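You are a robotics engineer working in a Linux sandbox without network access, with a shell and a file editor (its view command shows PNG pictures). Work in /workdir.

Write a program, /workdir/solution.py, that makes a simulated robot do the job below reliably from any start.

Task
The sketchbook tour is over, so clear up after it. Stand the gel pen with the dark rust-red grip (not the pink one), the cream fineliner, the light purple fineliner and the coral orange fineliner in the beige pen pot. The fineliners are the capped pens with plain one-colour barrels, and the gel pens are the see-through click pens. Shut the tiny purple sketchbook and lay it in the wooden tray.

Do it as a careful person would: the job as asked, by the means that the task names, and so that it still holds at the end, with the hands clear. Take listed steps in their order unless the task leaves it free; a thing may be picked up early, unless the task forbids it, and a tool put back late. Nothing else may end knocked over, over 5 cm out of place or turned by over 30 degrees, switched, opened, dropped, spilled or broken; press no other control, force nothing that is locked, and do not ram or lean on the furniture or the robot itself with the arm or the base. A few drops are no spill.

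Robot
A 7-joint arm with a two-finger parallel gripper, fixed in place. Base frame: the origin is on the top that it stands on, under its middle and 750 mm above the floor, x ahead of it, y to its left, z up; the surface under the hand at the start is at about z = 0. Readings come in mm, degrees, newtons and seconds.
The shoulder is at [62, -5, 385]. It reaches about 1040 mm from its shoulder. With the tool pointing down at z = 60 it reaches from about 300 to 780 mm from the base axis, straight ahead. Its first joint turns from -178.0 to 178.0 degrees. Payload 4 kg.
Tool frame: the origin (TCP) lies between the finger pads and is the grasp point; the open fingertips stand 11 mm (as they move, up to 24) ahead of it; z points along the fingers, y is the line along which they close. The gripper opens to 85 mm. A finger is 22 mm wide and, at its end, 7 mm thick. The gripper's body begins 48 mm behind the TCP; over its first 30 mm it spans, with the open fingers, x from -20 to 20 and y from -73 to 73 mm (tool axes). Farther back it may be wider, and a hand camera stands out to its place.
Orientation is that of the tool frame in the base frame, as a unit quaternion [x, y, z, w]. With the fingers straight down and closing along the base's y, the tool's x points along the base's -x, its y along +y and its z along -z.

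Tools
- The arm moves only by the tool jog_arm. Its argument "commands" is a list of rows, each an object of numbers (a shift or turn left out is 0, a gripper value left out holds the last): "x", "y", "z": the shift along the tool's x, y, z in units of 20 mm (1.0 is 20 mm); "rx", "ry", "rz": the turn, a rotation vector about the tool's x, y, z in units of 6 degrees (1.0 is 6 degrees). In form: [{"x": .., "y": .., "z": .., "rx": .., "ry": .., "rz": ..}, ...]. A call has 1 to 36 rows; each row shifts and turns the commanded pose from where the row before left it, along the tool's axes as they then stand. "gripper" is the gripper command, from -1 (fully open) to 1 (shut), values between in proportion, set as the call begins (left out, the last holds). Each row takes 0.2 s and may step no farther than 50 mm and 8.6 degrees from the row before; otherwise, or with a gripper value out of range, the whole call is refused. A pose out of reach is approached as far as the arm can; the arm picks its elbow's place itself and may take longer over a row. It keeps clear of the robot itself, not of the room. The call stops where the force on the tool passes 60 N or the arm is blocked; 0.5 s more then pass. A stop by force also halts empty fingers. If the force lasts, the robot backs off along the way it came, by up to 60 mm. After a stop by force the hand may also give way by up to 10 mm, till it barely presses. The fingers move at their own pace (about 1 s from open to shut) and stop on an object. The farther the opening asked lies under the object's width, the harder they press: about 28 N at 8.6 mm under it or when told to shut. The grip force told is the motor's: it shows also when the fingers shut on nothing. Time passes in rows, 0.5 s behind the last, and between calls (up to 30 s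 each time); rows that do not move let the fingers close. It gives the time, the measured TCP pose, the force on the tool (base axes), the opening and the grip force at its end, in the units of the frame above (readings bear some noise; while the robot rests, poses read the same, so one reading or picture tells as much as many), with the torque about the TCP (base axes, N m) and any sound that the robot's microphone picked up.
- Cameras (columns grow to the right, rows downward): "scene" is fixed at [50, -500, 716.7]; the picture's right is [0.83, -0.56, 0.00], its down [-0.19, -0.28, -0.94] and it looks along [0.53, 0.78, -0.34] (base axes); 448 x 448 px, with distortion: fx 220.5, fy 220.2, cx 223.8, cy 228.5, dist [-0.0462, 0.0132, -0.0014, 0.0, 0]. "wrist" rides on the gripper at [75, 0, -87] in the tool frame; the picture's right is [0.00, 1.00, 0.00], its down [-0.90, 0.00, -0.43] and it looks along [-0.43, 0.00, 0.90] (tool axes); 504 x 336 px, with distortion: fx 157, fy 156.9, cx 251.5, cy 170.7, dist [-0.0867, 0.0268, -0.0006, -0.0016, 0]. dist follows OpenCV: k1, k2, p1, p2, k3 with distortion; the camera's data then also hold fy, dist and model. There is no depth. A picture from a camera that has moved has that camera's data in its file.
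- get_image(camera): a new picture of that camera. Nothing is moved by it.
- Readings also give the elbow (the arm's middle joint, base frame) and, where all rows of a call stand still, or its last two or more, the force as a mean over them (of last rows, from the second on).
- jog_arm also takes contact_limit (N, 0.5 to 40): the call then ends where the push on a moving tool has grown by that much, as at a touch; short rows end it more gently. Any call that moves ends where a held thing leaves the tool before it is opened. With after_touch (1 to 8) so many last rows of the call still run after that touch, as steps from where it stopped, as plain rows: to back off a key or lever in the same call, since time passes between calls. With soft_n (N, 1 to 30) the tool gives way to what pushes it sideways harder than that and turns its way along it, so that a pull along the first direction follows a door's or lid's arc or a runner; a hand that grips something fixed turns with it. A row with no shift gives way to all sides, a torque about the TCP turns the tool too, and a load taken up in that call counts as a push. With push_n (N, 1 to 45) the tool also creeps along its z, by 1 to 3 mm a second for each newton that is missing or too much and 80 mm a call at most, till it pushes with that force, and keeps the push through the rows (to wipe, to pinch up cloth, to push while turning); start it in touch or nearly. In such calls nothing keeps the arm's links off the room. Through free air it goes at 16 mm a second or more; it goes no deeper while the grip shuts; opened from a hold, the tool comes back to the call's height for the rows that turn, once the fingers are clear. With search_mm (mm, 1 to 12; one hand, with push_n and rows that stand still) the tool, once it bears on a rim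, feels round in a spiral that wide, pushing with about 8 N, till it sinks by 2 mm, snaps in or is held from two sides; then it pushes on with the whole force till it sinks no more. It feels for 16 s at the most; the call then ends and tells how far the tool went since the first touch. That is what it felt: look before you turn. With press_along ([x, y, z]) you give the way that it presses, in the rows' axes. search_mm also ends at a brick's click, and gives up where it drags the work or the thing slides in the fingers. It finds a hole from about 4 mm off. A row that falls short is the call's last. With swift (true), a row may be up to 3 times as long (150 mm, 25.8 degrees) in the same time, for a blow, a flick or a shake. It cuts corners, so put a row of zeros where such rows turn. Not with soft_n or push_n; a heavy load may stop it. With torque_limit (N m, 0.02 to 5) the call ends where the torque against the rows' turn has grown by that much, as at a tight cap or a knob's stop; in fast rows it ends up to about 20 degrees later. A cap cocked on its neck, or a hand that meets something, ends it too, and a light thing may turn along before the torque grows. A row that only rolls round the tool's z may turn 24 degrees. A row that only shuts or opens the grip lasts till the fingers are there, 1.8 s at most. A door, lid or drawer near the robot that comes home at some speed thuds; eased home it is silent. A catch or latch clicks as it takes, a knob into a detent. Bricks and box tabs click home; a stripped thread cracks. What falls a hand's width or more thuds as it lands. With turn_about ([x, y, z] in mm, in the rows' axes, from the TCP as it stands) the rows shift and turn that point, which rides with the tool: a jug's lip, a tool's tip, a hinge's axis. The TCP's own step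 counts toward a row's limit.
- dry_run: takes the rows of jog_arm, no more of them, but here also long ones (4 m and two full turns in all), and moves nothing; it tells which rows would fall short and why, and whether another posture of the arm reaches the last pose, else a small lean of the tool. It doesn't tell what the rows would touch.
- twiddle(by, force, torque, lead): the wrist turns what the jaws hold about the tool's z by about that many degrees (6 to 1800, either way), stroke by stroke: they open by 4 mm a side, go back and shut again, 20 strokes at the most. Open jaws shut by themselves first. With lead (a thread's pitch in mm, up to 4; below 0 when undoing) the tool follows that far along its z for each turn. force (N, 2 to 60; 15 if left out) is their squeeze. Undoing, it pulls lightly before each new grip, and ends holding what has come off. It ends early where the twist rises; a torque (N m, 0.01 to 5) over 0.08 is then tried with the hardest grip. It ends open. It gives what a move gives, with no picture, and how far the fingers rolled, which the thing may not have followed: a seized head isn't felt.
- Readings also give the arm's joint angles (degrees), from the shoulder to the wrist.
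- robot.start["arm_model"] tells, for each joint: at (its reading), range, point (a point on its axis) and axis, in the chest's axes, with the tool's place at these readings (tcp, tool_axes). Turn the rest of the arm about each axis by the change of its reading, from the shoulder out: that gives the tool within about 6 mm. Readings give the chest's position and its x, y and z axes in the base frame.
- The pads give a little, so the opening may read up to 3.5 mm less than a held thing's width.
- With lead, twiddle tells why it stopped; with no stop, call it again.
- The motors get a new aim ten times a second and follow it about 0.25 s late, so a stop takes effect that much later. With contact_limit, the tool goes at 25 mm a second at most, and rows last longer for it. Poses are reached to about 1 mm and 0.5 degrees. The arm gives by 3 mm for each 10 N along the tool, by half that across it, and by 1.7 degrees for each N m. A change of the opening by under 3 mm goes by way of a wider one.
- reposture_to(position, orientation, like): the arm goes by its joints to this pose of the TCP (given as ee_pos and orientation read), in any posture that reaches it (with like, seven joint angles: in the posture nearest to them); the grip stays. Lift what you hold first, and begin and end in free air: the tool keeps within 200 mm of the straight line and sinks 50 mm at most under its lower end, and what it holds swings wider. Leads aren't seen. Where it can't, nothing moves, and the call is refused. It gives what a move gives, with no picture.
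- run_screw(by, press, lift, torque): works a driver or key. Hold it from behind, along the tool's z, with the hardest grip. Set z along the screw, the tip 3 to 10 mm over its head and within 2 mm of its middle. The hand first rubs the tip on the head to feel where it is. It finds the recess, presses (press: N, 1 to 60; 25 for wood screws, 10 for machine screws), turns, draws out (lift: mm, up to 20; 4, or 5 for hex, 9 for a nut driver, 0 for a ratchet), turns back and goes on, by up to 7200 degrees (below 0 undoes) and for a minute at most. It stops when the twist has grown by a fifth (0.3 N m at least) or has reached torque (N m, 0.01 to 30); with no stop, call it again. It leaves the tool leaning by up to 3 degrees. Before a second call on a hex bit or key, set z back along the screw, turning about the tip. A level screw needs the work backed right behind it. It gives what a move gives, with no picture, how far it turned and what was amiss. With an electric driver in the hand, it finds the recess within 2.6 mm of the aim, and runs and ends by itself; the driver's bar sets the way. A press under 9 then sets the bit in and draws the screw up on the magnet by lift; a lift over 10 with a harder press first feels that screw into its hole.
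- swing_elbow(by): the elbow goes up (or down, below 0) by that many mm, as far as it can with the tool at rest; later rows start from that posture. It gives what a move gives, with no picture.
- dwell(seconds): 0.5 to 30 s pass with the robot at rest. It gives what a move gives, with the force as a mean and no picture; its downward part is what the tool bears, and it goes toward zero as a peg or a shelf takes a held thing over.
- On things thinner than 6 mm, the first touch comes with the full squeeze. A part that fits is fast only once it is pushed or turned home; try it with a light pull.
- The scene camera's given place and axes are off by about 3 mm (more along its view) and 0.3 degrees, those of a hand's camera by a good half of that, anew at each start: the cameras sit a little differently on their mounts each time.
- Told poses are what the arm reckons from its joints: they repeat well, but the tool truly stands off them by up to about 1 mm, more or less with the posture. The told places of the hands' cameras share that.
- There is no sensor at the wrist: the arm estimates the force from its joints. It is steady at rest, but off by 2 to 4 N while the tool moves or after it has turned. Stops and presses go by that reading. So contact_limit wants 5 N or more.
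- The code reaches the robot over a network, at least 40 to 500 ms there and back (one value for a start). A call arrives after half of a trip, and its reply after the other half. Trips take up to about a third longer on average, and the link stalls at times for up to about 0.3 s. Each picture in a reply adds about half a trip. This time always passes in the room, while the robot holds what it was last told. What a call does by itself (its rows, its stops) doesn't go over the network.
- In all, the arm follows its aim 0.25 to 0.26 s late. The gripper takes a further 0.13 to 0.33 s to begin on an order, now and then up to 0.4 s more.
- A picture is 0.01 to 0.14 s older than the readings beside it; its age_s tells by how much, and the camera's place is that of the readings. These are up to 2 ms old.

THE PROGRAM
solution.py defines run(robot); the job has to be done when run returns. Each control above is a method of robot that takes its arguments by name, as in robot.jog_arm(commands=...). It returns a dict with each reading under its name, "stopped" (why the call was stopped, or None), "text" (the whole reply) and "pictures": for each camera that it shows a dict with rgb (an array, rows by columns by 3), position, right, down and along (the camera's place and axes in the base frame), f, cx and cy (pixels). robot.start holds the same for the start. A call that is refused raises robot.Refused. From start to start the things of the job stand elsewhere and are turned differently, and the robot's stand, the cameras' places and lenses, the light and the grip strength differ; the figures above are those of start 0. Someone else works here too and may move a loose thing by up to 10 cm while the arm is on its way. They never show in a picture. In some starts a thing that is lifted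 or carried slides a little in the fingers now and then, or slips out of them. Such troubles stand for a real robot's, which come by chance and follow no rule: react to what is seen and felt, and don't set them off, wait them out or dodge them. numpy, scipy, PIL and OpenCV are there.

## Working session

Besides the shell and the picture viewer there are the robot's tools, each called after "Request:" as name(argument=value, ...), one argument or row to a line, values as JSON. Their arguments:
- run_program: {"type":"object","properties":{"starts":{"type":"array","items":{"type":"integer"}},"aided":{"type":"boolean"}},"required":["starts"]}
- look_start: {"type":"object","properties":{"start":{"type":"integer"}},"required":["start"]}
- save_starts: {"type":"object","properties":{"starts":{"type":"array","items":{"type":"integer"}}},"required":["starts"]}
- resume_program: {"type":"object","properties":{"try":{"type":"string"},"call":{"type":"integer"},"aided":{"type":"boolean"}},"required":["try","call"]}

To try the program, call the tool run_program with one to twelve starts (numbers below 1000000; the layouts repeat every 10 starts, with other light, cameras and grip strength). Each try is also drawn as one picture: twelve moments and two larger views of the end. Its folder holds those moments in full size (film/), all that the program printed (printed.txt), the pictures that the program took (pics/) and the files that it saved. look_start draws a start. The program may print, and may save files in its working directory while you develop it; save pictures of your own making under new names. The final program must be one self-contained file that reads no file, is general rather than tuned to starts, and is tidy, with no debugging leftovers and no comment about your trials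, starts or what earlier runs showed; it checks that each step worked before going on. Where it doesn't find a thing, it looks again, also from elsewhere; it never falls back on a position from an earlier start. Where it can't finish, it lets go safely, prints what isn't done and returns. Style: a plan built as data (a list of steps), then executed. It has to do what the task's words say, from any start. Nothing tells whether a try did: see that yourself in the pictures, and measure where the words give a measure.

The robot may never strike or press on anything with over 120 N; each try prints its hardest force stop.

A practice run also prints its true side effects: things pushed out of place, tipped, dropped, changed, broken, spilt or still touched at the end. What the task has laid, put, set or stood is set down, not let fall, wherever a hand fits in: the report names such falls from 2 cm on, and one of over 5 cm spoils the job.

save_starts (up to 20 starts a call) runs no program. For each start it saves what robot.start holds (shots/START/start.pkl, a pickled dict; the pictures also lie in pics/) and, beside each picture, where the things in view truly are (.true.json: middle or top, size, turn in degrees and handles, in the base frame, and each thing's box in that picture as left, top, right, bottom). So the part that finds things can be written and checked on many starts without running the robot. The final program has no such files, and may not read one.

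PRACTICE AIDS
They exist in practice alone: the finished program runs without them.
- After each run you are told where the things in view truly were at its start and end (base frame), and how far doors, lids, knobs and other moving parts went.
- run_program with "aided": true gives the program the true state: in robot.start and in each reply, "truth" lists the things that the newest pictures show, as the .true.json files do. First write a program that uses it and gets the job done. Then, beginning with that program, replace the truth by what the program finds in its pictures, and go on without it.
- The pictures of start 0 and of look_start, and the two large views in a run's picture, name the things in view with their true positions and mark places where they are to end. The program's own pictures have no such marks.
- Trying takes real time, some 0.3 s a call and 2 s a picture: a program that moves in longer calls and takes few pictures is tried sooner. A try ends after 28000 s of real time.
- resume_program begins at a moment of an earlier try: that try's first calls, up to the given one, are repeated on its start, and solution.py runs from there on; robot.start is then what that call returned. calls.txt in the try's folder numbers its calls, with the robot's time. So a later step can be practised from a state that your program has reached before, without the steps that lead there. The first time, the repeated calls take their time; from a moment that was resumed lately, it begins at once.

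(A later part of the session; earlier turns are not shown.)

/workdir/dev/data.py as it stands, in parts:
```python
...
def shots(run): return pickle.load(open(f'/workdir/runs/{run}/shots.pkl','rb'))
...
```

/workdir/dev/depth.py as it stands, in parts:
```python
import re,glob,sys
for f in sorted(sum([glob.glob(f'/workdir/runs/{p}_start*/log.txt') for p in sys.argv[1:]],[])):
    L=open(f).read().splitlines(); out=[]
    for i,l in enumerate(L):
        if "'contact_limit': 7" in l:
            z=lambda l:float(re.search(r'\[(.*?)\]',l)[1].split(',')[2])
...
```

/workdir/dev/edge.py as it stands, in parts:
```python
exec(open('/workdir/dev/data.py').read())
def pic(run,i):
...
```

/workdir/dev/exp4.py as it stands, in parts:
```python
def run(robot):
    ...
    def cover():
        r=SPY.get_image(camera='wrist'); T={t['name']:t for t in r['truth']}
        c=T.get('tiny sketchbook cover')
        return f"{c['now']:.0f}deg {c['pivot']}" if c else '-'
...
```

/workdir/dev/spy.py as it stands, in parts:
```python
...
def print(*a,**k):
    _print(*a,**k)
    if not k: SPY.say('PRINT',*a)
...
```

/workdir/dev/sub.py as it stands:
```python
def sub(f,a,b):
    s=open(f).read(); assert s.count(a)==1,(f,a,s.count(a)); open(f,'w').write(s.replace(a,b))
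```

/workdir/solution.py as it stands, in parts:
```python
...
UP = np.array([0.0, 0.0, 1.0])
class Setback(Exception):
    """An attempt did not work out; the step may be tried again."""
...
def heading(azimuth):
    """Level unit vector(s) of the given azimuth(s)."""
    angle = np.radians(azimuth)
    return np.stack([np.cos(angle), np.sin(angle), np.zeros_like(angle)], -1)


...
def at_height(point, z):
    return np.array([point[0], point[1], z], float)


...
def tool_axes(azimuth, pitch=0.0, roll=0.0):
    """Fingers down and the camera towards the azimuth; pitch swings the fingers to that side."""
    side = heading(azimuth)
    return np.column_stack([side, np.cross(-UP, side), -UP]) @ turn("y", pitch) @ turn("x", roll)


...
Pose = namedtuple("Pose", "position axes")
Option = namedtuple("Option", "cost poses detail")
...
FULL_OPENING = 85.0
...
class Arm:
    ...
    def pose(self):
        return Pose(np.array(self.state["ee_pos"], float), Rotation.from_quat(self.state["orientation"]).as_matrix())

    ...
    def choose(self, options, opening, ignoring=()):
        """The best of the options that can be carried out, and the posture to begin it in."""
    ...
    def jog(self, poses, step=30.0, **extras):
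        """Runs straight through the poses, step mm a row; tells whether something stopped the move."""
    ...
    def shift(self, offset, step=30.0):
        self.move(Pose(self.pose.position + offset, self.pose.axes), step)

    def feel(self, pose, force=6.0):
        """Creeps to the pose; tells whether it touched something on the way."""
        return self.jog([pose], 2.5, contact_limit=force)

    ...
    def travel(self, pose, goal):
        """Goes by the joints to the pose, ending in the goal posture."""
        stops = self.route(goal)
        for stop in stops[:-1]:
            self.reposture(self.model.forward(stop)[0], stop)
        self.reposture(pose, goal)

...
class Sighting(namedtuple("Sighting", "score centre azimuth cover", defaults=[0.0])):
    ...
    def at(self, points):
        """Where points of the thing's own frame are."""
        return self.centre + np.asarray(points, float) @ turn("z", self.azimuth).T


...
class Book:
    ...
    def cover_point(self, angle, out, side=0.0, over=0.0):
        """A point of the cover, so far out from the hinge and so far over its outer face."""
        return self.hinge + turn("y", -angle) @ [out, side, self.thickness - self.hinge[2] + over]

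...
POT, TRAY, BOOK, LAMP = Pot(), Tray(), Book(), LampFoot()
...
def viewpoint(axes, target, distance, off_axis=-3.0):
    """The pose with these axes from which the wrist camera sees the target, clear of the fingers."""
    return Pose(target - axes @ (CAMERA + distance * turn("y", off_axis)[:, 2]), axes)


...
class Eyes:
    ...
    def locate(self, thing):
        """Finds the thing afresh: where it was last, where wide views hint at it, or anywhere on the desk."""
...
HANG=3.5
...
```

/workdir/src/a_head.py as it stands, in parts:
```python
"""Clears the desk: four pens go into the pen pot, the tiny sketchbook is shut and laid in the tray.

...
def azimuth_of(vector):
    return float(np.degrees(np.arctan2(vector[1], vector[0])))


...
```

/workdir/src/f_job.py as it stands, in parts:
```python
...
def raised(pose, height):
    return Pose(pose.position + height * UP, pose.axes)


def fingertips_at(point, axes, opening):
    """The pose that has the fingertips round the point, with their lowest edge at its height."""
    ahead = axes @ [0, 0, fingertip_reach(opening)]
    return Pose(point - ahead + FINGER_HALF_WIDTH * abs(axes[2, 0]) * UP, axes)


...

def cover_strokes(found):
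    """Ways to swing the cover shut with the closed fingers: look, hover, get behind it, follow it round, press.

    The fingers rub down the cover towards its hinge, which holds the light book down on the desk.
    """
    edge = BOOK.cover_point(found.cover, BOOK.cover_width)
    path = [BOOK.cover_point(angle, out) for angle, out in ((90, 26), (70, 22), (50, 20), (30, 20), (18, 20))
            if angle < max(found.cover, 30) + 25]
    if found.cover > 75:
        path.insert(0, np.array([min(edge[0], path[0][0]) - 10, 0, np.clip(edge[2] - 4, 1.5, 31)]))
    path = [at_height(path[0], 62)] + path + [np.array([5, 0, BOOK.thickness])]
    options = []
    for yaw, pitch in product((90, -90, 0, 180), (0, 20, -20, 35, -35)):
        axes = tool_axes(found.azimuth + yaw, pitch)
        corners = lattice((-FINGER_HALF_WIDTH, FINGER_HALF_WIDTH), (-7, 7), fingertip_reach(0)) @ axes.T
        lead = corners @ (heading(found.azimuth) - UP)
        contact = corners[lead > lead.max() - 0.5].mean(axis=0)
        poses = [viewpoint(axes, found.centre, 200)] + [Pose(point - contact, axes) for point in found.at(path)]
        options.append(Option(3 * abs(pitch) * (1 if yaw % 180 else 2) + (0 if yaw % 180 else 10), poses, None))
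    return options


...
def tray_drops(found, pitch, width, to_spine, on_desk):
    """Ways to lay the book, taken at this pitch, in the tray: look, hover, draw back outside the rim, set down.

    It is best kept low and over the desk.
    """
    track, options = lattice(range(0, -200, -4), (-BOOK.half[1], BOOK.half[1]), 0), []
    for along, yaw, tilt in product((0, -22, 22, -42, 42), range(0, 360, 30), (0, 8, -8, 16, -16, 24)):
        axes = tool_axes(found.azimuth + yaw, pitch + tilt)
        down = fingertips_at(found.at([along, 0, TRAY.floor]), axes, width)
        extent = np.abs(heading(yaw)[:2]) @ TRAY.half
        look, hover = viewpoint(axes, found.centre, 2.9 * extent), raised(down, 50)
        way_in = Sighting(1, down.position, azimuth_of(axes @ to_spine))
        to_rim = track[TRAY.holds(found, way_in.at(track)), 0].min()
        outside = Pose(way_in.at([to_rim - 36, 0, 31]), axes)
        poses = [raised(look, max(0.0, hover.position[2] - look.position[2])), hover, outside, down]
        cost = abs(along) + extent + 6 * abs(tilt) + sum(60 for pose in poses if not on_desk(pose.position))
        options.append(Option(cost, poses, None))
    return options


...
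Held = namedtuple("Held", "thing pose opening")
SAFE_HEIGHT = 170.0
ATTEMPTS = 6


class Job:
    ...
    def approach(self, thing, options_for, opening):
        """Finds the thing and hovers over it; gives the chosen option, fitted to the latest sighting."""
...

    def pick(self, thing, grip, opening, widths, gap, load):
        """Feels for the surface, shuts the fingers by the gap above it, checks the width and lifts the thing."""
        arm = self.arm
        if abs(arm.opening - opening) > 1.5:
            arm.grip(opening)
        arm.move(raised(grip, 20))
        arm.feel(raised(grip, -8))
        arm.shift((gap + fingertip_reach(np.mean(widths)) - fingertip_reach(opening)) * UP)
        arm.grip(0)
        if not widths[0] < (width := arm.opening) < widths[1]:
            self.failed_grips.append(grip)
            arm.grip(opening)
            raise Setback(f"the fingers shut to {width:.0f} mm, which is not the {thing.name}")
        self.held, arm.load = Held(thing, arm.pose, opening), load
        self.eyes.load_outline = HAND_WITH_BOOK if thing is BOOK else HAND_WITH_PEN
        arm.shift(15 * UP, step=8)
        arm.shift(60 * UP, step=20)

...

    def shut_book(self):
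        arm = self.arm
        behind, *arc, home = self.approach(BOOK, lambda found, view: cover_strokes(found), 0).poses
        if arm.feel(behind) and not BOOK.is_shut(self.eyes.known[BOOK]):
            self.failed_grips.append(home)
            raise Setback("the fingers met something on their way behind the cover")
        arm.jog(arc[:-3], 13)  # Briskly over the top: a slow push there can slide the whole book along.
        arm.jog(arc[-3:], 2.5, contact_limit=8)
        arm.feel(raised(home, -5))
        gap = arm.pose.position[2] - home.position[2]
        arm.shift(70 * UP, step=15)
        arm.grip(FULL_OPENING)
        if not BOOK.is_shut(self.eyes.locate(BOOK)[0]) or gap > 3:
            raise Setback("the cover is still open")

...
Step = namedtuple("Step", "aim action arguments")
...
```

```bash
cd /workdir && cat > dev/book.py <<'EOF'
exec(open('/workdir/dev/data.py').read())
import re,os
np.set_printoptions(precision=0)
for run in sys.argv[2:]:
    S=shots(os.path.basename(run)); L=open(run+'/log.txt').read().split('STEP '+sys.argv[1],1)[1]; print('==',run)
    for l in L.splitlines()[1:]:
        if 'choose' in l: continue
        m=re.match(r'\s+shot (\d+) wrist',l)
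        if m:
            sh=S[int(m[1])]; T={t['name']:t for t in sh['truth'] or []}
            c=T.get('tiny sketchbook cover')
            if c: print('   #',m[1],'tool',sh['R'].T@(np.array(c['centre'])-sh['p']),'pivot',c['pivot'],c['now'],'az',round(azimuth_of(sh['R'][:,0])),'pitch',round(np.degrees(np.arcsin(sh['R'][2,0]))))
        elif l.startswith('  rep') and 'left' not in l: continue
        else: print(re.sub(r' q \[.*?\]','',l).replace('tiny sketchbook','book').replace('wooden ','').replace("'gripper': ",'g').replace("'contact_limit': ",'c')[:85])
EOF
python dev/book.py shut runs/022_start110 2>/dev/null | head -34;  python dev/book.py shut runs/022_start117 2>/dev/null | head -14
```

```text
== runs/022_start110
   # 7 tool [90.  9. 79.] pivot [602.0, 205.0, 5.0] 115.0 az 21 pitch 0
    find book 0.97 [586.7 204.7   0. ] az 181.2 c 115 0.7s
   # 8 tool [64. 26. 94.] pivot [602.0, 205.0, 5.0] 115.0 az 91 pitch 0
    find book 0.97 [586.6 205.8   0. ] az 181.0 c 115 1.0s
  jog {g1.0} 30.8 [587.7, 140.4, 111.5] F [-1.5, 2.3, -4.4] w 0.0  
  jog  32.0 [638.9, 206.2, 86.0] F [-1.1, 0.9, -2.5] w 0.0  
   # 9 tool [ -1. -26.  68.] pivot [602.0, 205.0, 5.0] 115.0 az 91 pitch 0
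    stays book True 0.0s
  jog {c6.0} 35.3 [638.7, 206.4, 55.0] F [0.5, 1.6, -0.5] w 0.0  
  jog  36.5 [606.9, 206.9, 52.1] F [-0.6, 2.0, 0.5] w 0.0  
  jog {c8} 38.8 [592.2, 205.4, 39.5] F [0.3, 0.1, -0.3] w 0.0  
  jog {c6.0} 40.4 [588.8, 205.2, 29.1] F [0.4, -1.5, -1.3] w 0.0  
  jog  42.0 [588.8, 205.5, 99.7] F [-0.6, -1.0, -0.5] w 0.0  
  jog {g-1.0} 44.0 [588.9, 205.4, 99.4] F [-0.8, -1.0, -0.3] w 85.2  
   # 10 tool [ 54. -20.  90.] pivot [547.0, 203.0, 5.0] 160.1 az 66 pitch 0
    find book 0.97 [532.2 203.4   0. ] az 180.6 c 159 1.1s
PRINT Setback in 'shut the sketchbook': the cover is still open
  jog  48.5 [559.9, 145.7, 169.7] F [-1.1, 0.1, -1.3] w 85.2  
  jog {g-1.0} 49.3 [560.0, 145.8, 169.6] F [-1.1, 0.2, -1.4] w 85.2  
   # 11 tool [78. 30. 89.] pivot [547.0, 203.0, 5.0] 160.1 az 68 pitch 0
    find book 0.96 [532.7 203.2   0. ] az 180.1 c 144 1.0s
   # 12 tool [ 64.  31. 105.] pivot [547.0, 203.0, 5.0] 160.1 az 90 pitch 0
    find book 0.96 [532.6 203.4   0. ] az 180.7 c 140 0.7s
  jog {g1.0} 56.8 [532.6, 138.8, 111.6] F [-0.3, -2.0, 0.4] w 0.0  
  jog  58.2 [597.1, 204.8, 86.1] F [0.9, -1.4, -0.7] w 0.0  
   # 13 tool [ -1. -33.  79.] pivot [547.0, 203.0, 5.0] 160.1 az 91 pitch 0
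    stays book True 0.0s
  jog {c6.0} 62.5 [596.9, 204.2, 40.9] F [0.5, -0.6, 0.9] w 0.0  
  jog  64.1 [552.5, 203.8, 52.0] F [0.7, 0.5, 0.6] w 0.0  
  jog {c8} 66.3 [538.4, 203.4, 40.5] F [0.1, -0.4, -0.6] w 0.0  
  jog {c6.0} 68.0 [534.8, 203.7, 32.4] F [-1.9, -0.1, 3.1] w 0.0 stopped in row 5: th
  jog  69.6 [535.5, 204.0, 102.7] F [-2.1, -0.5, 1.3] w 0.0  
  jog {g-1.0} 71.6 [535.0, 203.7, 102.0] F [-2.5, 0.6, -0.1] w 85.2  
== runs/022_start117
   # 7 tool [39.  7. 79.] pivot [568.0, 278.0, 5.0] 115.0 az 29 pitch 0
    find book 0.97 [579.7 289.1   0. ] az 45.2 c 114 0.7s
   # 8 tool [37. -1. 94.] pivot [568.0, 278.0, 5.0] 115.0 az 45 pitch 0
    find book 0.97 [579.6 289.3   0. ] az 45.1 c 115 0.7s
  jog {g1.0} 37.1 [534.1, 243.5, 111.6] F [-3.4, 6.0, -3.5] w 0.0  
  jog  37.8 [540.1, 250.2, 86.2] F [-4.4, 6.3, -2.8] w 0.0  
   # 9 tool [28.  0. 68.] pivot [568.0, 278.0, 5.0] 115.0 az 45 pitch 0
    stays book True 0.0s
  jog {c6.0} 41.1 [540.8, 249.4, 54.9] F [1.5, 0.4, 1.5] w 0.0  
  jog  42.3 [562.0, 271.8, 51.4] F [1.0, -0.6, 0.6] w 0.0  
  jog {c8} 44.6 [572.5, 283.4, 40.6] F [-1.1, 0.4, -0.8] w 0.0  
  jog {c6.0} 46.3 [575.3, 283.5, 34.5] F [-0.5, -0.3, 1.4] w 0.0 stopped in row 5: th
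  jog  47.9 [574.3, 283.7, 103.6] F [1.4, 0.0, 0.2] w 0.0  
```

```bash
cd /workdir && python dev/book.py lay runs/022_start119 2>/dev/null | sed -n '10,32p';  python dev/book.py lay runs/022_start117 2>/dev/null | sed -n '12,27p'; awk '/STEP lay/{p=1} p' runs/022_start119/log.txt | grep "rep \|choose" | sed -n 5,9p
```

```text
  jog  54.4 [580.6, 293.0, 39.6] F [-0.7, 0.3, -0.4] w 62.6  
  jog {c6.0} 57.3 [580.7, 292.7, 18.5] F [0.6, -1.8, 0.2] w 62.6 stopped in row 12: t
  jog  58.1 [580.7, 293.2, 23.4] F [1.8, -0.6, -1.0] w 62.6  
  jog {g1.0} 60.1 [580.8, 293.1, 24.3] F [1.2, -1.7, 0.7] w 49.3  
  jog  61.1 [580.5, 293.0, 39.3] F [2.3, -2.1, -1.6] w 49.3  
  jog  62.3 [580.2, 292.8, 98.9] F [0.9, -1.0, -0.4] w 49.3  
   # 14 tool [-2. -0. 14.] pivot [143.0, 235.0, 185.0] 58.0 az 75 pitch -8
    find tray 0.91 [158.9 289.5   0. ] az 14.5 c 0 0.2s
  jog  69.1 [159.7, 292.9, 76.8] F [1.2, -1.4, 1.3] w 49.3  
   # 15 tool [-2.  0. 14.] pivot [154.0, 273.0, 61.0] 58.2 az 74 pitch -8
    stays tray True 0.0s
  jog  70.8 [188.5, 395.6, 79.0] F [0.3, -1.4, -0.8] w 49.3  
  jog  72.0 [188.8, 396.9, 58.2] F [1.1, -1.4, 0.2] w 49.3  
  jog  74.8 [158.8, 292.6, 47.6] F [1.6, -1.4, -0.3] w 49.3  
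  jog {c6} 77.8 [161.2, 290.7, 31.2] F [0.2, 0.2, 2.1] w 49.3 stopped in row 12: the 
  jog {g-0.48} 79.2 [161.4, 289.7, 31.4] F [0.1, 0.6, 2.0] w 63.4  
  jog  80.9 [161.7, 290.3, 101.3] F [-0.5, -0.6, 0.5] w 63.4  
  jog {g-1.0} 82.1 [161.6, 290.2, 101.0] F [-0.4, -0.4, 0.4] w 85.3  
   # 16 tool [63. -5. 87.] pivot [156.0, 270.0, 10.0] -0.0 az 161 pitch 15
    find book 0.90 [158.5 286.3   5. ] az 73.2 c 0 0.7s
   # 17 tool [122.  -2. 193.] pivot [156.0, 270.0, 10.0] -0.0 az 161 pitch 0
    find tray 0.86 [156.4 287.1   0. ] az 14.8 c 0 0.2s
STEP press its cover home
  jog  65.0 [582.5, 291.5, 24.3] F [-0.2, -0.4, 0.1] w 63.2  
  jog {g1.0} 66.9 [582.3, 292.2, 24.9] F [-1.1, 0.3, 0.8] w 49.2  
  jog  67.9 [582.4, 291.3, 39.6] F [-1.0, -0.5, 0.3] w 49.2  
  jog  69.8 [582.6, 292.1, 100.3] F [-1.1, 1.4, 0.2] w 49.2  
   # 14 tool [-2.  0. 15.] pivot [178.0, 247.0, 184.0] 57.4 az 47 pitch -8
    find tray 0.93 [216.9 287.7   0. ] az 106.8 c 0 0.2s
  jog  76.9 [218.2, 290.4, 77.7] F [-1.7, -0.7, 0.5] w 49.2  
   # 15 tool [-2. -0. 16.] pivot [204.0, 275.0, 59.0] 57.7 az 47 pitch -8
    stays tray True 0.0s
  jog  78.4 [293.1, 368.1, 77.8] F [-0.1, -0.4, 0.7] w 49.2  
  jog  79.4 [293.6, 368.3, 57.9] F [0.0, -0.6, 0.6] w 49.2  
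  jog  82.1 [219.2, 289.8, 47.7] F [0.1, -0.2, -0.7] w 49.2  
  jog {c6} 85.1 [218.9, 288.0, 31.9] F [0.0, 0.8, 1.0] w 49.2 stopped in row 12: the 
  jog {g-0.48} 86.3 [219.4, 287.0, 31.0] F [-0.2, 0.2, 0.6] w 63.2  
  jog  87.8 [219.1, 286.9, 101.7] F [0.3, -1.5, 0.0] w 63.2  
  jog {g-1.0} 89.2 [219.3, 287.1, 101.6] F [0.3, -0.5, 0.5] w 85.2  
    choose cost 146 None [ 71.  21.   0. 128.   1.  39.   3.] 1.4s
  rep  67.1 [148.1, 254.6, 201.0] F [0.8, -1.3, -0.2] w 49.3 q [ 69  21  -3 128   2  39   1]  
    choose cost 45 None [ 43.  44.   0. 125. -37.  22. 154.] 0.3s
  rep  90.7 [241.7, 263.9, 81.0] F [-3.0, -0.4, 0.0] w 85.3 q [ 40  44  -4 125 -31  21 149]  
    choose cost 29 None [ 49.  21.   0. 124.  -0.  34. 113.] 0.1s
```

```bash
cd /workdir && for d in runs/*start102; do echo $d $(wc -l < $d/calls.txt); cat $d/printed.txt | cut -c1-150; done; grep -l "slip tiny" runs/*/printed.txt | xargs grep -h -A1 "slip tiny" | head -20
```

```text
runs/010_start102 211
Setback in 'lay the sketchbook in the tray': a move was stopped (stopped in row 3: the held thing left the tool; the commanded pose is now the measure
Setback in 'lay the sketchbook in the tray': a move was stopped (the held thing left the tool; the commanded pose is now the measured one)
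All done.
runs/011_start102 306
True | 0 | -0.3 | 4.5 | -0.3 | 0.0 | 1.8 | 0deg piv z18 c z13 tilt0 w37.7 | 2deg piv z19 c z15 tilt1 w36.7 | a move was stopped (stopped in row 2: the
True | 0 | -1.2 | 60 | the cover is still open
True | 0 | 0.5 | 60 | the cover is still open
True | 0 | 1.5 | 60 | the cover is still open
False | 8 | -0.3 | 60 | the cover is still open
False | 8 | 1.5 | 60 | the cover is still open
False | 8 | 3 | 60 | the cover is still open
False | 0 | -0.3 | 60 | the cover is still open
False | 0 | 1.5 | 60 | the cover is still open
False | 0 | 3 | 60 | the cover is still open
runs/012_start102 515
False | 8 | -0.3 | 60 | -0.4 | -0.1 | 1.0 | 0deg piv z16 c z11 tilt1 w49.6 | 0deg piv z16 c z11 tilt1 w49.6 | 1deg piv z16 c z11 tilt1 w49.6 | 2deg p
False | 8 | 1.5 | 60 | -0.5 | 0.6 | -2.7 | -0deg piv z17 c z12 tilt0 w49.6 | 0deg piv z16 c z13 tilt0 w49.6 | 1deg piv z17 c z13 tilt0 w49.6 | 1deg p
False | 8 | 3 | 60 | -0.7 | 1.6 | -0.5 | 0deg piv z18 c z13 tilt0 w50.7 | 0deg piv z17 c z13 tilt0 w50.7 | 0deg piv z16 c z13 tilt4 w49.6 | -0deg 
True | 0 | -1.2 | 60 | -0.5 | 1.1 | 6.5 | 1deg piv z19 c z14 tilt1 w36.7 | 2deg piv z19 c z15 tilt1 w36.7 | a move was stopped (stopped in row 3: the 
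True | 0 | 0.5 | 60 | -0.5 | 0.7 | 0.7 | 1deg piv z19 c z13 tilt4 w36.7 | 1deg piv z18 c z14 tilt4 w36.7 | 1deg piv z18 c z13 tilt4 w36.7 | 0deg p
True | 0 | 1.5 | 60 | -0.4 | 1.5 | -0.6 | -0deg piv z19 c z15 tilt0 w37.1 | -0deg piv z19 c z15 tilt0 w37.1 | -0deg piv z19 c z15 tilt0 w37.1 | 0deg p
False | 0 | -0.3 | 60 | -0.5 | -0.3 | 1.1 | 0deg piv z16 c z12 tilt0 w49.3 | 0deg piv z16 c z12 tilt0 w49.3 | 0deg piv z16 c z12 tilt0 w49.3 | 1deg p
False | 0 | 1.5 | 60 | -0.6 | 0.5 | -3.0 | 0deg piv z17 c z12 tilt0 w49.3 | 0deg piv z16 c z12 tilt0 w49.3 | 0deg piv z16 c z12 tilt0 w49.3 | 0deg p
False | 0 | 3 | 60 | -0.5 | 1.9 | -1.5 | 0deg piv z18 c z14 tilt0 w49.3 | 50deg piv z17 c z13 tilt50 w49.3 | 46deg piv z18 c z14 tilt46 w49.3 | 0deg p
runs/013_start102 626
0 | 8 | 4.5 | -0.5 | 3.4 | -0.2 | -0deg piv z20 c z15 tilt1 w49.6 | 0deg piv z19 c z15 tilt0 w49.6 | 0deg p
0 | 10 | 4.5 | -0.6 | 3.8 | 0.7 | -0deg piv z21 c z13 tilt12 w50.0 | -0deg piv z21 c z13 tilt12 w50.0 | 1deg p
0 | 10 | 6 | -0.4 | 4.8 | -1.2 | -0deg piv z21 c z16 tilt0 w49.6 | -0deg piv z21 c z17 tilt0 w49.6 | -0deg 
0 | 12 | 0 | 7.0 | 7.9 | 2.3 | -0deg piv z24 c z18 tilt8 w50.0 | 63deg piv z25 c z18 w50.0 | -0deg 
0 | 12 | 4.5 | -0.5 | 4.4 | 1.8 | -0deg piv z21 c z16 tilt2 w50.7 | a move was stopped (stopped in row 1: the held thing left the tool; th
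0 | 6 | 4.5 | -0.5 | 3.5 | -0.4 | 0deg piv z20 c z15 tilt0 w49.3 | 55deg piv z20 c z16 tilt55 w49.3 | 0deg p
15 | 9 | 0 | -0.6 | 2.2 | 1.6 | -0deg piv z16 c z16 tilt0 w51.3 | a move was stopped (stopped in row 1: the held thing left the tool; th
15 | 9 | 3 | -0.3 | 5.4 | 0.4 | -0deg piv z19 c z19 tilt1 w50.0 | -0deg piv z19 c z19 tilt1 w50.0 | 0deg p
-15 | 9 | 0 | -0.4 | 1.9 | 3.5 | -0deg piv z22 c z14 tilt0 w49.6 | 0deg piv z21 c z13 tilt0 w49.6 | 0deg p
-15 | 9 | 3 | -0.6 | 3.6 | 0.6 | -0deg piv z23 c z15 tilt0 w49.6 | 57deg piv z24 c z16 tilt58 w49.6 | -0deg 
28 | 9 | 0 | -0.5 | 2.6 | 0.2 | 0deg piv z15 c z18 w51.3 | 0deg piv z15 c z19 w50.7 | 0deg p
28 | 9 | 2 | -0.5 | 4.0 | -0.8 | 0deg piv z18 c z21 w50.0 | -0deg piv z17 c z22 w50.0 | 0deg p
runs/015_start102 171
All done.
runs/019_start102 239
CHAOS C light purple fineliner [  7.8 -64.9   0. ]
CHAOS pot [76.4 -2.8  0. ]
CHAOS slip coral fineliner [556.7, 538.8, 176.3]
Setback in 'stand the coral fineliner in the pot': the load has slipped out of the fingers
CHAOS A wooden tray [42.3 58.5  0. ]
CHAOS slip tiny sketchbook [476.0, 388.8, 71.3]
Setback in 'lay the sketchbook in the tray': the load has slipped out of the fingers
All done.
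CHAOS slip tiny sketchbook [579.8, 291.4, 95.4]
Setback in 'lay the sketchbook in the tray': a move was stopped (the held thing left the tool)
--
CHAOS slip tiny sketchbook [581.8, 294.4, 35.1]
Setback in 'lay the sketchbook in the tray': the load has slipped out of the fingers
--
CHAOS slip tiny sketchbook [476.0, 388.8, 71.3]
Setback in 'lay the sketchbook in the tray': the load has slipped out of the fingers
--
CHAOS slip tiny sketchbook [484.6, 205.8, 35.7]
Setback in 'lay the sketchbook in the tray': the load has slipped out of the fingers
--
CHAOS slip tiny sketchbook [580.6, 294.8, 95.3]
Setback in 'lay the sketchbook in the tray': the load has slipped out of the fingers
```

```bash
cd /workdir && cat > /tmp/e.py <<'EOF'
exec(open('dev/sub.py').read())
f='src/f_job.py'
s=open(f).read()
a=s.index('def cover_strokes'); b=s.index('    options = []\n    for yaw, pitch in product((90')
s=s[:a]+'''def cover_swings(found):
    """Ways to take the open cover by head and foot and swing it over: look, hover, grip, then round the hinge."""
    is_low = found.cover > 130  # Its angle then shows poorly, so the fingers go right down.
    hold = found.at(BOOK.cover_point(180 if is_low else found.cover, 27))
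    hinge, hinge_axis = found.at(BOOK.hinge), heading(found.azimuth + 90)
    options = []
    for yaw, first_lean, last_lean in product((0, 180), (0,) if is_low else (40, 30, 15), (35, 20, 10)):
        axes = tool_axes(found.azimuth + yaw, -first_lean if yaw else first_lean)
        tips = hold + 13 * axes[:, 2]
        grip = fingertips_at(at_height(tips, max(tips[2], found.centre[2])), axes, 2 * BOOK.half[1])
        swing = np.clip(found.cover - 35, 0, first_lean + last_lean)
        spins = Rotation.from_rotvec(np.outer(np.linspace(0, swing, 8), hinge_axis), degrees=True).as_matrix()
        arc = [raised(Pose(hinge + spin @ (grip.position - hinge), spin @ axes), 2) for spin in spins]
        poses = [viewpoint(tool_axes(found.azimuth + yaw), found.centre, 190), raised(grip, 45), grip] + arc
        options.append(Option(8 * (75 - swing), poses, None))
    return options


def cover_strokes(found):
    """Ways to press the cover down with the closed fingers: look, hover, follow its arc, press."""
    path = [BOOK.cover_point(angle, 24) for angle in (70, 45, 18) if angle < found.cover + 25]
    path = [at_height(path[0], 62)] + path + [np.array([5, 0, BOOK.thickness])]
'''+s[b:]
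a=s.index('    def shut_book'); b=s.index('        gap = arm.pose.position[2] - home')
s=s[:a]+'''    def swing_cover(self):
        arm, width = self.arm, 2 * BOOK.half[1]
        grip, *arc = self.approach(BOOK, lambda found, view: cover_swings(found), width + 10).poses
        arm.feel(grip)
        self.shut_on(BOOK, arc[-1], width + 10, widths=(width - 7, width + 3))
        arm.jog(arc, 5, contact_limit=15)
        arm.grip(width + 10)
        arm.shift(60 * UP, step=15)
        arm.grip(FULL_OPENING)

    def shut_book(self):
        arm = self.arm
        if self.eyes.locate(BOOK)[0].cover > WIDEST_TO_PRESS:
            self.swing_cover()
        *arc, home = self.approach(BOOK, lambda found, view: cover_strokes(found), 0).poses
        if self.eyes.known[BOOK].cover > WIDEST_TO_PRESS + 5:
            raise Setback("the cover is too far open to be pressed down")
        arm.jog(arc, 2.5, contact_limit=8)
        arm.feel(raised(home, -5))
'''+s[b:]
open(f,'w').write(s)
sub(f,'''        arm.grip(0)
        if not widths[0] < (width := arm.opening) < widths[1]:
            self.failed_grips.append(grip)
            arm.grip(opening)
            raise Setback(f"the fingers shut to {width:.0f} mm, which is not the {thing.name}")
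''','''        self.shut_on(thing, grip, opening, widths)
''')
sub(f,'''    def pick(self''','''    def shut_on(self, thing, last_pose, opening, widths):
        """Shuts the fingers and checks the width. An option that fails here is remembered by its last pose."""
        self.arm.grip(0)
        if not widths[0] < (width := self.arm.opening) < widths[1]:
            self.failed_grips.append(last_pose)
            self.arm.grip(opening)
            raise Setback(f"the fingers shut to {width:.0f} mm, which is not the {thing.name}")

    def pick(self''')
sub(f,'''shuts the fingers by the gap above it, checks the width and lifts the thing''','''shuts the fingers by the gap above it and lifts the thing''')
sub(f,"SAFE_HEIGHT = 170.0\n","SAFE_HEIGHT = 170.0\nWIDEST_TO_PRESS = 60.0  # A push on a steeper cover may slide the light book along.\n")
sub(f,"cost = abs(along) + extent + 6 * abs(tilt) + sum(60 for","cost = abs(along) + 2.5 * extent + 6 * abs(tilt) + sum(50 for")
EOF
python /tmp/e.py
cat > dev/bookonly.py <<'EOF'

PLAN=[s for s in PLAN if 'stand the' not in s.aim]
ATTEMPTS=4
if HANG:
    _pick=Job.pick
    def pick(job,thing,grip,opening,widths,gap,load): return _pick(job,thing,grip,opening,widths,gap+HANG,load)
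    Job.pick=pick
def flatten(job):
    f,_=job.eyes.locate(BOOK); a=job.arm; ax=tool_axes(f.azimuth+90)
    P=[Pose(p+24*UP,ax) for p in f.at([[-15,0,62],[-15,0,28],[-35,0,22],[-42,0,FLAT]])]
    o,j=a.choose([Option(0,P,None)],0); a.travel(P[0],j); a.grip(0); a.jog(P[1:],3,contact_limit=8); a.shift(70*UP); a.grip(85)
if FLAT: PLAN.insert(3,Step('flatten',flatten,()))
EOF
(cat src/*.py dev/spy.py; echo "HANG=0;FLAT=0"; cat dev/bookonly.py) > solution.py
```

```text
(no output)
```

Request:
run_program(
  starts=[119,110],
  aided=true,
)

```text
start 119: the program ran to its end; ended at 189 s after 91 calls; force stops 0; side effects: none; picture: runs/023_start119/film.png
truly, at the start (base frame, mm): gel pen middle [531.0, 134.0, 6.0], turned -97.0 degrees; pen pot middle [330.0, 414.0, 44.0], turned -157.0 degrees; fineliner pen middle [696.0, 312.0, 5.0], turned -168.0 degrees; fineliner pen middle [674.0, 295.0, 5.0], turned -179.0 degrees; fineliner pen middle [663.0, 332.0, 5.0], turned 0.0 degrees; tiny sketchbook cover middle [560.0, 270.0, 18.0], turned to 115.0 degrees (shut 0.0, open 180.0); wooden display tray middle [160.0, 288.0, 9.0], turned -165.0 degrees; tiny notebook cover middle [438.0, 10.0, 7.0], turned to -0.0 degrees (shut 0.0, open 180.0); fineliner pen middle [659.0, -65.0, 5.0], turned 47.0 degrees; fineliner pen middle [669.0, -43.0, 5.0], turned 46.0 degrees; fineliner pen middle [679.0, -22.0, 5.0], turned 44.0 degrees; tin lid middle [354.0, -85.0, 26.0], turned -125.0 degrees; lamp arm middle [875.0, 142.0, 428.0], turned to -0.0 degrees (shut 0.0, open 50.0); light gel pen middle [521.0, 158.0, 6.0], turned -92.0 degrees; navy gel pen middle [543.0, 173.0, 6.0], turned -89.0 degrees; round tin middle [354.0, -85.0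, 14.0], turned -125.0 degrees
truly, at the end (base frame, mm): gel pen middle [531.0, 134.0, 6.0], turned -97.0 degrees; pen pot middle [330.0, 414.0, 44.0], turned -157.0 degrees; fineliner pen middle [696.0, 312.0, 5.0], turned -168.0 degrees; fineliner pen middle [674.0, 295.0, 5.0], turned -179.0 degrees; fineliner pen middle [663.0, 332.0, 5.0], turned 0.0 degrees; tiny sketchbook cover middle [158.0, 286.0, 14.0], turned to -0.0 degrees (shut 0.0, open 180.0); tiny sketchbook middle [159.0, 285.0, 8.0], turned -105.0 degrees; wooden display tray middle [160.0, 288.0, 9.0], turned -165.0 degrees; drawing card middle [329.0, 96.0, 0.0], turned -131.0 degrees; drawing card middle [244.0, 18.0, 0.0], turned -142.0 degrees; gel pen middle [521.0, 194.0, 7.0], turned 93.0 degrees; light gel pen middle [521.0, 158.0, 6.0], turned -92.0 degrees; cobalt gel pen middle [546.0, 222.0, 7.0], turned 106.0 degrees; navy gel pen middle [543.0, 173.0, 6.0], turned -89.0 degrees; tiny notebook cover middle [438.0, 10.0, 7.0], turned to -0.0 degrees (shut 0.0, open 180.0); tin lid middle [354.0, -85.0, 26.0], turned -125.0 degrees
truly, parts that move: tiny sketchbook cover turns from 0 (shut) to 180 (open) degrees: 115 at the start, -0 to 115.3 on the way, -0 at the end; tiny notebook cover turns from 0 (shut) to 180 (open) degrees: -0 at the start, -0 to -0 on the way, -0 at the end; lamp arm turns from 0 (shut) to 50 (open) degrees: -0 at the start, -0 to -0 on the way, -0 at the end; fourteenth tiny sketchbook leaf turns from 0 (shut) to 180 (open) degrees: -0 at the start, -0 to -0 on the way, -0 at the end; tiny sketchbook charm turns from -70 (shut) to 70 (open) degrees: 0 at the start, -70 to 0.4 on the way, -0 at the end; navy pen button slides from 0 (shut) to 6 (open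) mm: -0 at the start, -0 to -0 on the way, -0 at the end; twelfth tiny sketchbook leaf turns from 0 (shut) to 180 (open) degrees: -0 at the start, -0 to -0 on the way, -0 at the end; sky pen button slides from 0 (shut) to 6 (open) mm: -0 at the start, -0 to -0 on the way, -0 at the end
All done.

start 110: the program ran to its end; ended at 184 s after 111 calls; force stops 0; side effects: none; picture: runs/023_start110/film.png
truly, at the start (base frame, mm): gel pen middle [730.0, 280.0, 6.0], turned 38.0 degrees; pen pot middle [409.0, 75.0, 44.0], turned 96.0 degrees; fineliner pen middle [487.0, 272.0, 5.0], turned -33.0 degrees; fineliner pen middle [515.0, 268.0, 5.0], turned -44.0 degrees; fineliner pen middle [497.0, 234.0, 5.0], turned 135.0 degrees; tiny sketchbook cover middle [613.0, 205.0, 18.0], turned to 115.0 degrees (shut 0.0, open 180.0); wooden display tray middle [897.0, 31.0, 9.0], turned -15.0 degrees; lamp arm middle [481.0, 518.0, 428.0], turned to -0.0 degrees (shut 0.0, open 50.0); lamp cord middle [376.0, 470.0, 11.0]; pen cap middle [456.0, 225.0, 6.0], turned -33.0 degrees; pen cap middle [475.0, 228.0, 6.0], turned -44.0 degrees; pen cap middle [537.0, 276.0, 6.0], turned 135.0 degrees; pen cap middle [516.0, 233.0, 6.0], turned -60.0 degrees; fineliner pen middle [562.0, 259.0, 5.0], turned -60.0 degrees; lamp button middle [485.0, 555.0, 20.0], slid to -0.0 (shut 0.0, open 3.0); lamp plug middle [335.0, 687.0, 143.0], turned 0.0 degrees
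truly, at the end (base frame, mm): gel pen middle [730.0, 280.0, 6.0], turned 38.0 degrees; pen pot middle [409.0, 75.0, 44.0], turned 96.0 degrees; fineliner pen middle [487.0, 272.0, 5.0], turned -33.0 degrees; fineliner pen middle [515.0, 268.0, 5.0], turned -44.0 degrees; fineliner pen middle [497.0, 234.0, 5.0], turned 135.0 degrees; tiny sketchbook cover middle [854.0, 43.0, 14.0], turned to -0.0 degrees (shut 0.0, open 180.0); wooden display tray middle [896.0, 31.0, 9.0], turned -15.0 degrees; tiny sketchbook charm middle [884.0, 67.0, 10.0], turned to -0.0 degrees (shut -70.0, open 70.0); gel pen middle [695.0, 232.0, 7.0], turned -132.0 degrees; drawing card middle [900.0, 165.0, 0.0], turned 4.0 degrees; cobalt gel pen middle [657.0, 229.0, 7.0], turned -119.0 degrees; light gel pen middle [719.0, 257.0, 6.0], turned 43.0 degrees; navy gel pen middle [694.0, 261.0, 6.0], turned 46.0 degrees; fineliner pen middle [562.0, 259.0, 5.0], turned -60.0 degrees; drawing card middle [1015.0, 160.0, 0.0], turned -7.0 degrees; tiny notebook cover middle [883.0, 302.0, 7.0], turned to -0.0 degrees (shut 0.0, open 180.0)
truly, parts that move: tiny sketchbook cover turns from 0 (shut) to 180 (open) degrees: 115 at the start, -0 to 115 on the way, -0 at the end; lamp arm turns from 0 (shut) to 50 (open) degrees: -0 at the start, -0 to -0 on the way, -0 at the end; lamp button slides from 0 (shut) to 3 (open) mm: -0 at the start, -0 to -0 on the way, -0 at the end; fourteenth tiny sketchbook leaf turns from 0 (shut) to 180 (open) degrees: -0 at the start, -0 to -0 on the way, -0 at the end; tiny sketchbook charm turns from -70 (shut) to 70 (open) degrees: 0 at the start, -70 to 1.9 on the way, -0 at the end; tiny notebook cover turns from 0 (shut) to 180 (open) degrees: -0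 at the start, -0 to -0 on the way, -0 at the end; navy pen button slides from 0 (shut) to 6 (open) mm: -0 at the start, -0 to -0 on the way, -0 at the end; cobalt pen button slides from 0 (shut) to 6 (open) mm: -0 at the start, -0 to -0 on the way, -0 at the end
Setback in 'shut the sketchbook': the cover is too far open to be pressed down
All done.
```

```bash
cd /workdir && python dev/book.py shut runs/023_start110 2>/dev/null | head -34;  python dev/book.py shut runs/023_start119 2>/dev/null | sed -n 9,20p
```

```text
== runs/023_start110
   # 7 tool [90.  9. 79.] pivot [602.0, 205.0, 5.0] 115.0 az 21 pitch 0
    find book 0.97 [586.7 204.8   0. ] az 181.5 c 115 0.7s
   # 8 tool [90.  9. 79.] pivot [602.0, 205.0, 5.0] 115.0 az 21 pitch 0
    find book 0.97 [586.7 204.8   0. ] az 181.3 c 115 0.7s
   # 9 tool [91.  1. 84.] pivot [602.0, 205.0, 5.0] 115.0 az 1 pitch 0
    find book 0.97 [586.8 204.4   0. ] az 181.5 c 115 0.7s
  jog {g-0.48} 30.5 [521.8, 203.3, 102.1] F [-1.9, 2.1, -4.1] w 63.2  
  jog  31.9 [620.2, 205.4, 83.2] F [-0.9, 2.0, -3.0] w 63.2  
   # 10 tool [10.  0. 65.] pivot [602.0, 205.0, 5.0] 115.0 az 1 pitch -15
    stays book True 0.0s
  jog {c6.0} 36.4 [620.5, 205.2, 37.6] F [-1.0, 2.0, 1.2] w 63.2  
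  jog {g1.0} 38.3 [620.6, 205.1, 37.4] F [-1.3, 1.9, 1.7] w 49.5  
  jog {c15} 41.9 [589.1, 204.1, 42.2] F [1.3, -0.5, -2.5] w 49.5  
  jog {g-0.48} 43.0 [589.3, 204.3, 42.0] F [1.2, -0.8, -2.2] w 63.2  
  jog  44.4 [588.3, 204.4, 100.9] F [3.1, -1.5, -3.2] w 63.2  
  jog {g-1.0} 45.8 [588.4, 204.3, 101.1] F [2.7, -1.7, -2.9] w 85.2  
   # 11 tool [78. -4. 75.] pivot [602.0, 204.0, 5.0] 66.9 az -24 pitch 0
    find book 0.83 [583.8 205.2   0. ] az 178.5 c 69 0.6s
   # 12 tool [ 65. -16.  89.] pivot [602.0, 204.0, 5.0] 66.9 az -91 pitch 0
    find book 0.92 [583.  204.8   0. ] az 180.0 c 70 1.0s
  jog {g1.0} 58.3 [585.3, 269.5, 111.7] F [1.0, -2.3, -0.1] w 0.0  
  jog  59.5 [602.8, 204.7, 86.5] F [1.6, -1.0, -0.8] w 0.0  
   # 13 tool [ 1.  4. 64.] pivot [602.0, 204.0, 5.0] 66.9 az -90 pitch 0
    stays book True 0.0s
PRINT Setback in 'shut the sketchbook': the cover is too far open to be pressed down
  jog  60.8 [602.6, 204.7, 170.4] F [0.6, -0.4, -0.1] w 0.0  
  jog {g-1.0} 62.8 [602.4, 205.3, 169.5] F [0.7, -1.5, -0.1] w 85.2  
   # 14 tool [ 72. -15.  75.] pivot [602.0, 204.0, 5.0] 66.9 az -69 pitch 0
    find book 0.91 [583.2 204.8   0. ] az 180.9 c 71 1.0s
   # 15 tool [ 72. -14.  75.] pivot [602.0, 204.0, 5.0] 66.9 az -69 pitch 0
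    find book 0.92 [583.2 204.8   0. ] az 180.8 c 71 0.9s
   # 16 tool [81.  1. 80.] pivot [602.0, 204.0, 5.0] 66.9 az 1 pitch 0
    find book 0.92 [584.2 204.9   0. ] az 180.1 c 70 0.8s
  jog  37.6 [554.0, 264.8, 85.3] F [3.3, 4.8, -2.3] w 63.4  
   # 10 tool [-37.   1.  57.] pivot [568.0, 278.0, 5.0] 115.0 az 46 pitch 40
    stays book True 0.0s
  jog {c6.0} 42.8 [553.9, 264.5, 41.6] F [-0.7, -1.2, 0.5] w 63.4  
  jog {g1.0} 44.7 [553.9, 264.5, 41.7] F [-0.7, -1.3, 0.7] w 49.7  
  jog {c15} 49.2 [582.0, 293.6, 42.5] F [-0.5, -4.0, 3.6] w 49.7  
  jog {g-0.48} 50.5 [581.8, 293.8, 42.4] F [-0.6, -3.1, 3.8] w 63.4  
  jog  52.1 [582.1, 294.6, 103.4] F [0.3, -1.7, 2.1] w 63.4  
  jog {g-1.0} 53.5 [582.4, 294.7, 102.6] F [0.2, -1.2, 1.8] w 85.3  
   # 11 tool [53.  4. 77.] pivot [567.0, 278.0, 5.0] 58.1 az 29 pitch 0
    find book 0.92 [579.6 291.9   0. ] az 46.2 c 61 0.7s
   # 12 tool [51. -0. 91.] pivot [567.0, 278.0, 5.0] 58.1 az 46 pitch 0
```

```bash
cd /workdir && grep -B3 -A1 "contact_limit': 15" runs/023_start1*/log.txt | cut -c18-140 | grep jog
cat > /tmp/e.py <<'EOF'
exec(open('dev/sub.py').read())
f='src/f_job.py'
sub(f,'''    for yaw, first_lean, last_lean in product((0, 180), (0,) if is_low else (40, 30, 15), (35, 20, 10)):
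        axes = tool_axes(found.azimuth + yaw, -first_lean if yaw else first_lean)
''','''    for yaw, camera_up, camera_down in product((0, 180), (55, 40, 20), (-35, -20, -10)):
        first, last = (camera_down, camera_up) if yaw else (camera_up, camera_down)
        first = 0 if is_low else first
        axes = tool_axes(found.azimuth + yaw, first)
''')
sub(f,"first_lean + last_lean)","abs(last - first))")
EOF
python /tmp/e.py; (cat src/*.py dev/spy.py; echo "HANG=0;FLAT=8"; cat dev/bookonly.py) > solution.py
```

```text
/log.txt-  jog {'contact_limit': 6.0} 36.4 [620.5, 205.2, 37.6] F [-1.0, 2.0, 1.2] w 63.2 q [ 11  76 -22  47  18  74 -24]  
/log.txt-  jog {'gripper': 1.0} 38.3 [620.6, 205.1, 37.4] F [-1.3, 1.9, 1.7] w 49.5 q [ 11  76 -22  47  18  74 -24]  
/log.txt:  jog {'contact_limit': 15} 41.9 [589.1, 204.1, 42.2] F [1.3, -0.5, -2.5] w 49.5 q [ 54  64  36 114  22 -23 -66]  
/log.txt-  jog {'gripper': -0.48} 43.0 [589.3, 204.3, 42.0] F [1.2, -0.8, -2.2] w 63.2 q [ 54  64  36 114  22 -23 -66]  
/log.txt-  jog {'contact_limit': 6.0} 79.6 [597.5, 204.3, 42.3] F [0.5, 0.3, -0.7] w 63.2 q [  9  73 -23  55  18  70 -28]  
/log.txt-  jog {'gripper': 1.0} 81.5 [597.7, 204.5, 42.7] F [0.3, -0.3, 0.1] w 49.5 q [  9  73 -23  55  18  70 -28]  
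/log.txt:  jog {'contact_limit': 15} 83.8 [576.9, 204.4, 36.6] F [-0.3, 0.9, -1.3] w 49.5 q [ 34  56  11 104  32   2 -61]  
/log.txt-  jog {'gripper': -0.48} 85.0 [576.9, 204.4, 36.6] F [-0.2, 1.4, -1.2] w 63.2 q [ 34  56  11 104  32   2 -61]  
/log.txt-  jog {'contact_limit': 6.0} 42.8 [553.9, 264.5, 41.6] F [-0.7, -1.2, 0.5] w 63.4 q [-17  80 -54 117 -29 -40  89] 
/log.txt-  jog {'gripper': 1.0} 44.7 [553.9, 264.5, 41.7] F [-0.7, -1.3, 0.7] w 49.7 q [-17  80 -54 117 -29 -40  89]  
/log.txt:  jog {'contact_limit': 15} 49.2 [582.0, 293.6, 42.5] F [-0.5, -4.0, 3.6] w 49.7 q [ 42  82  43  36 -36  90  27]  
/log.txt-  jog {'gripper': -0.48} 50.5 [581.8, 293.8, 42.4] F [-0.6, -3.1, 3.8] w 63.4 q [ 42  82  43  36 -36  89  27]  
```

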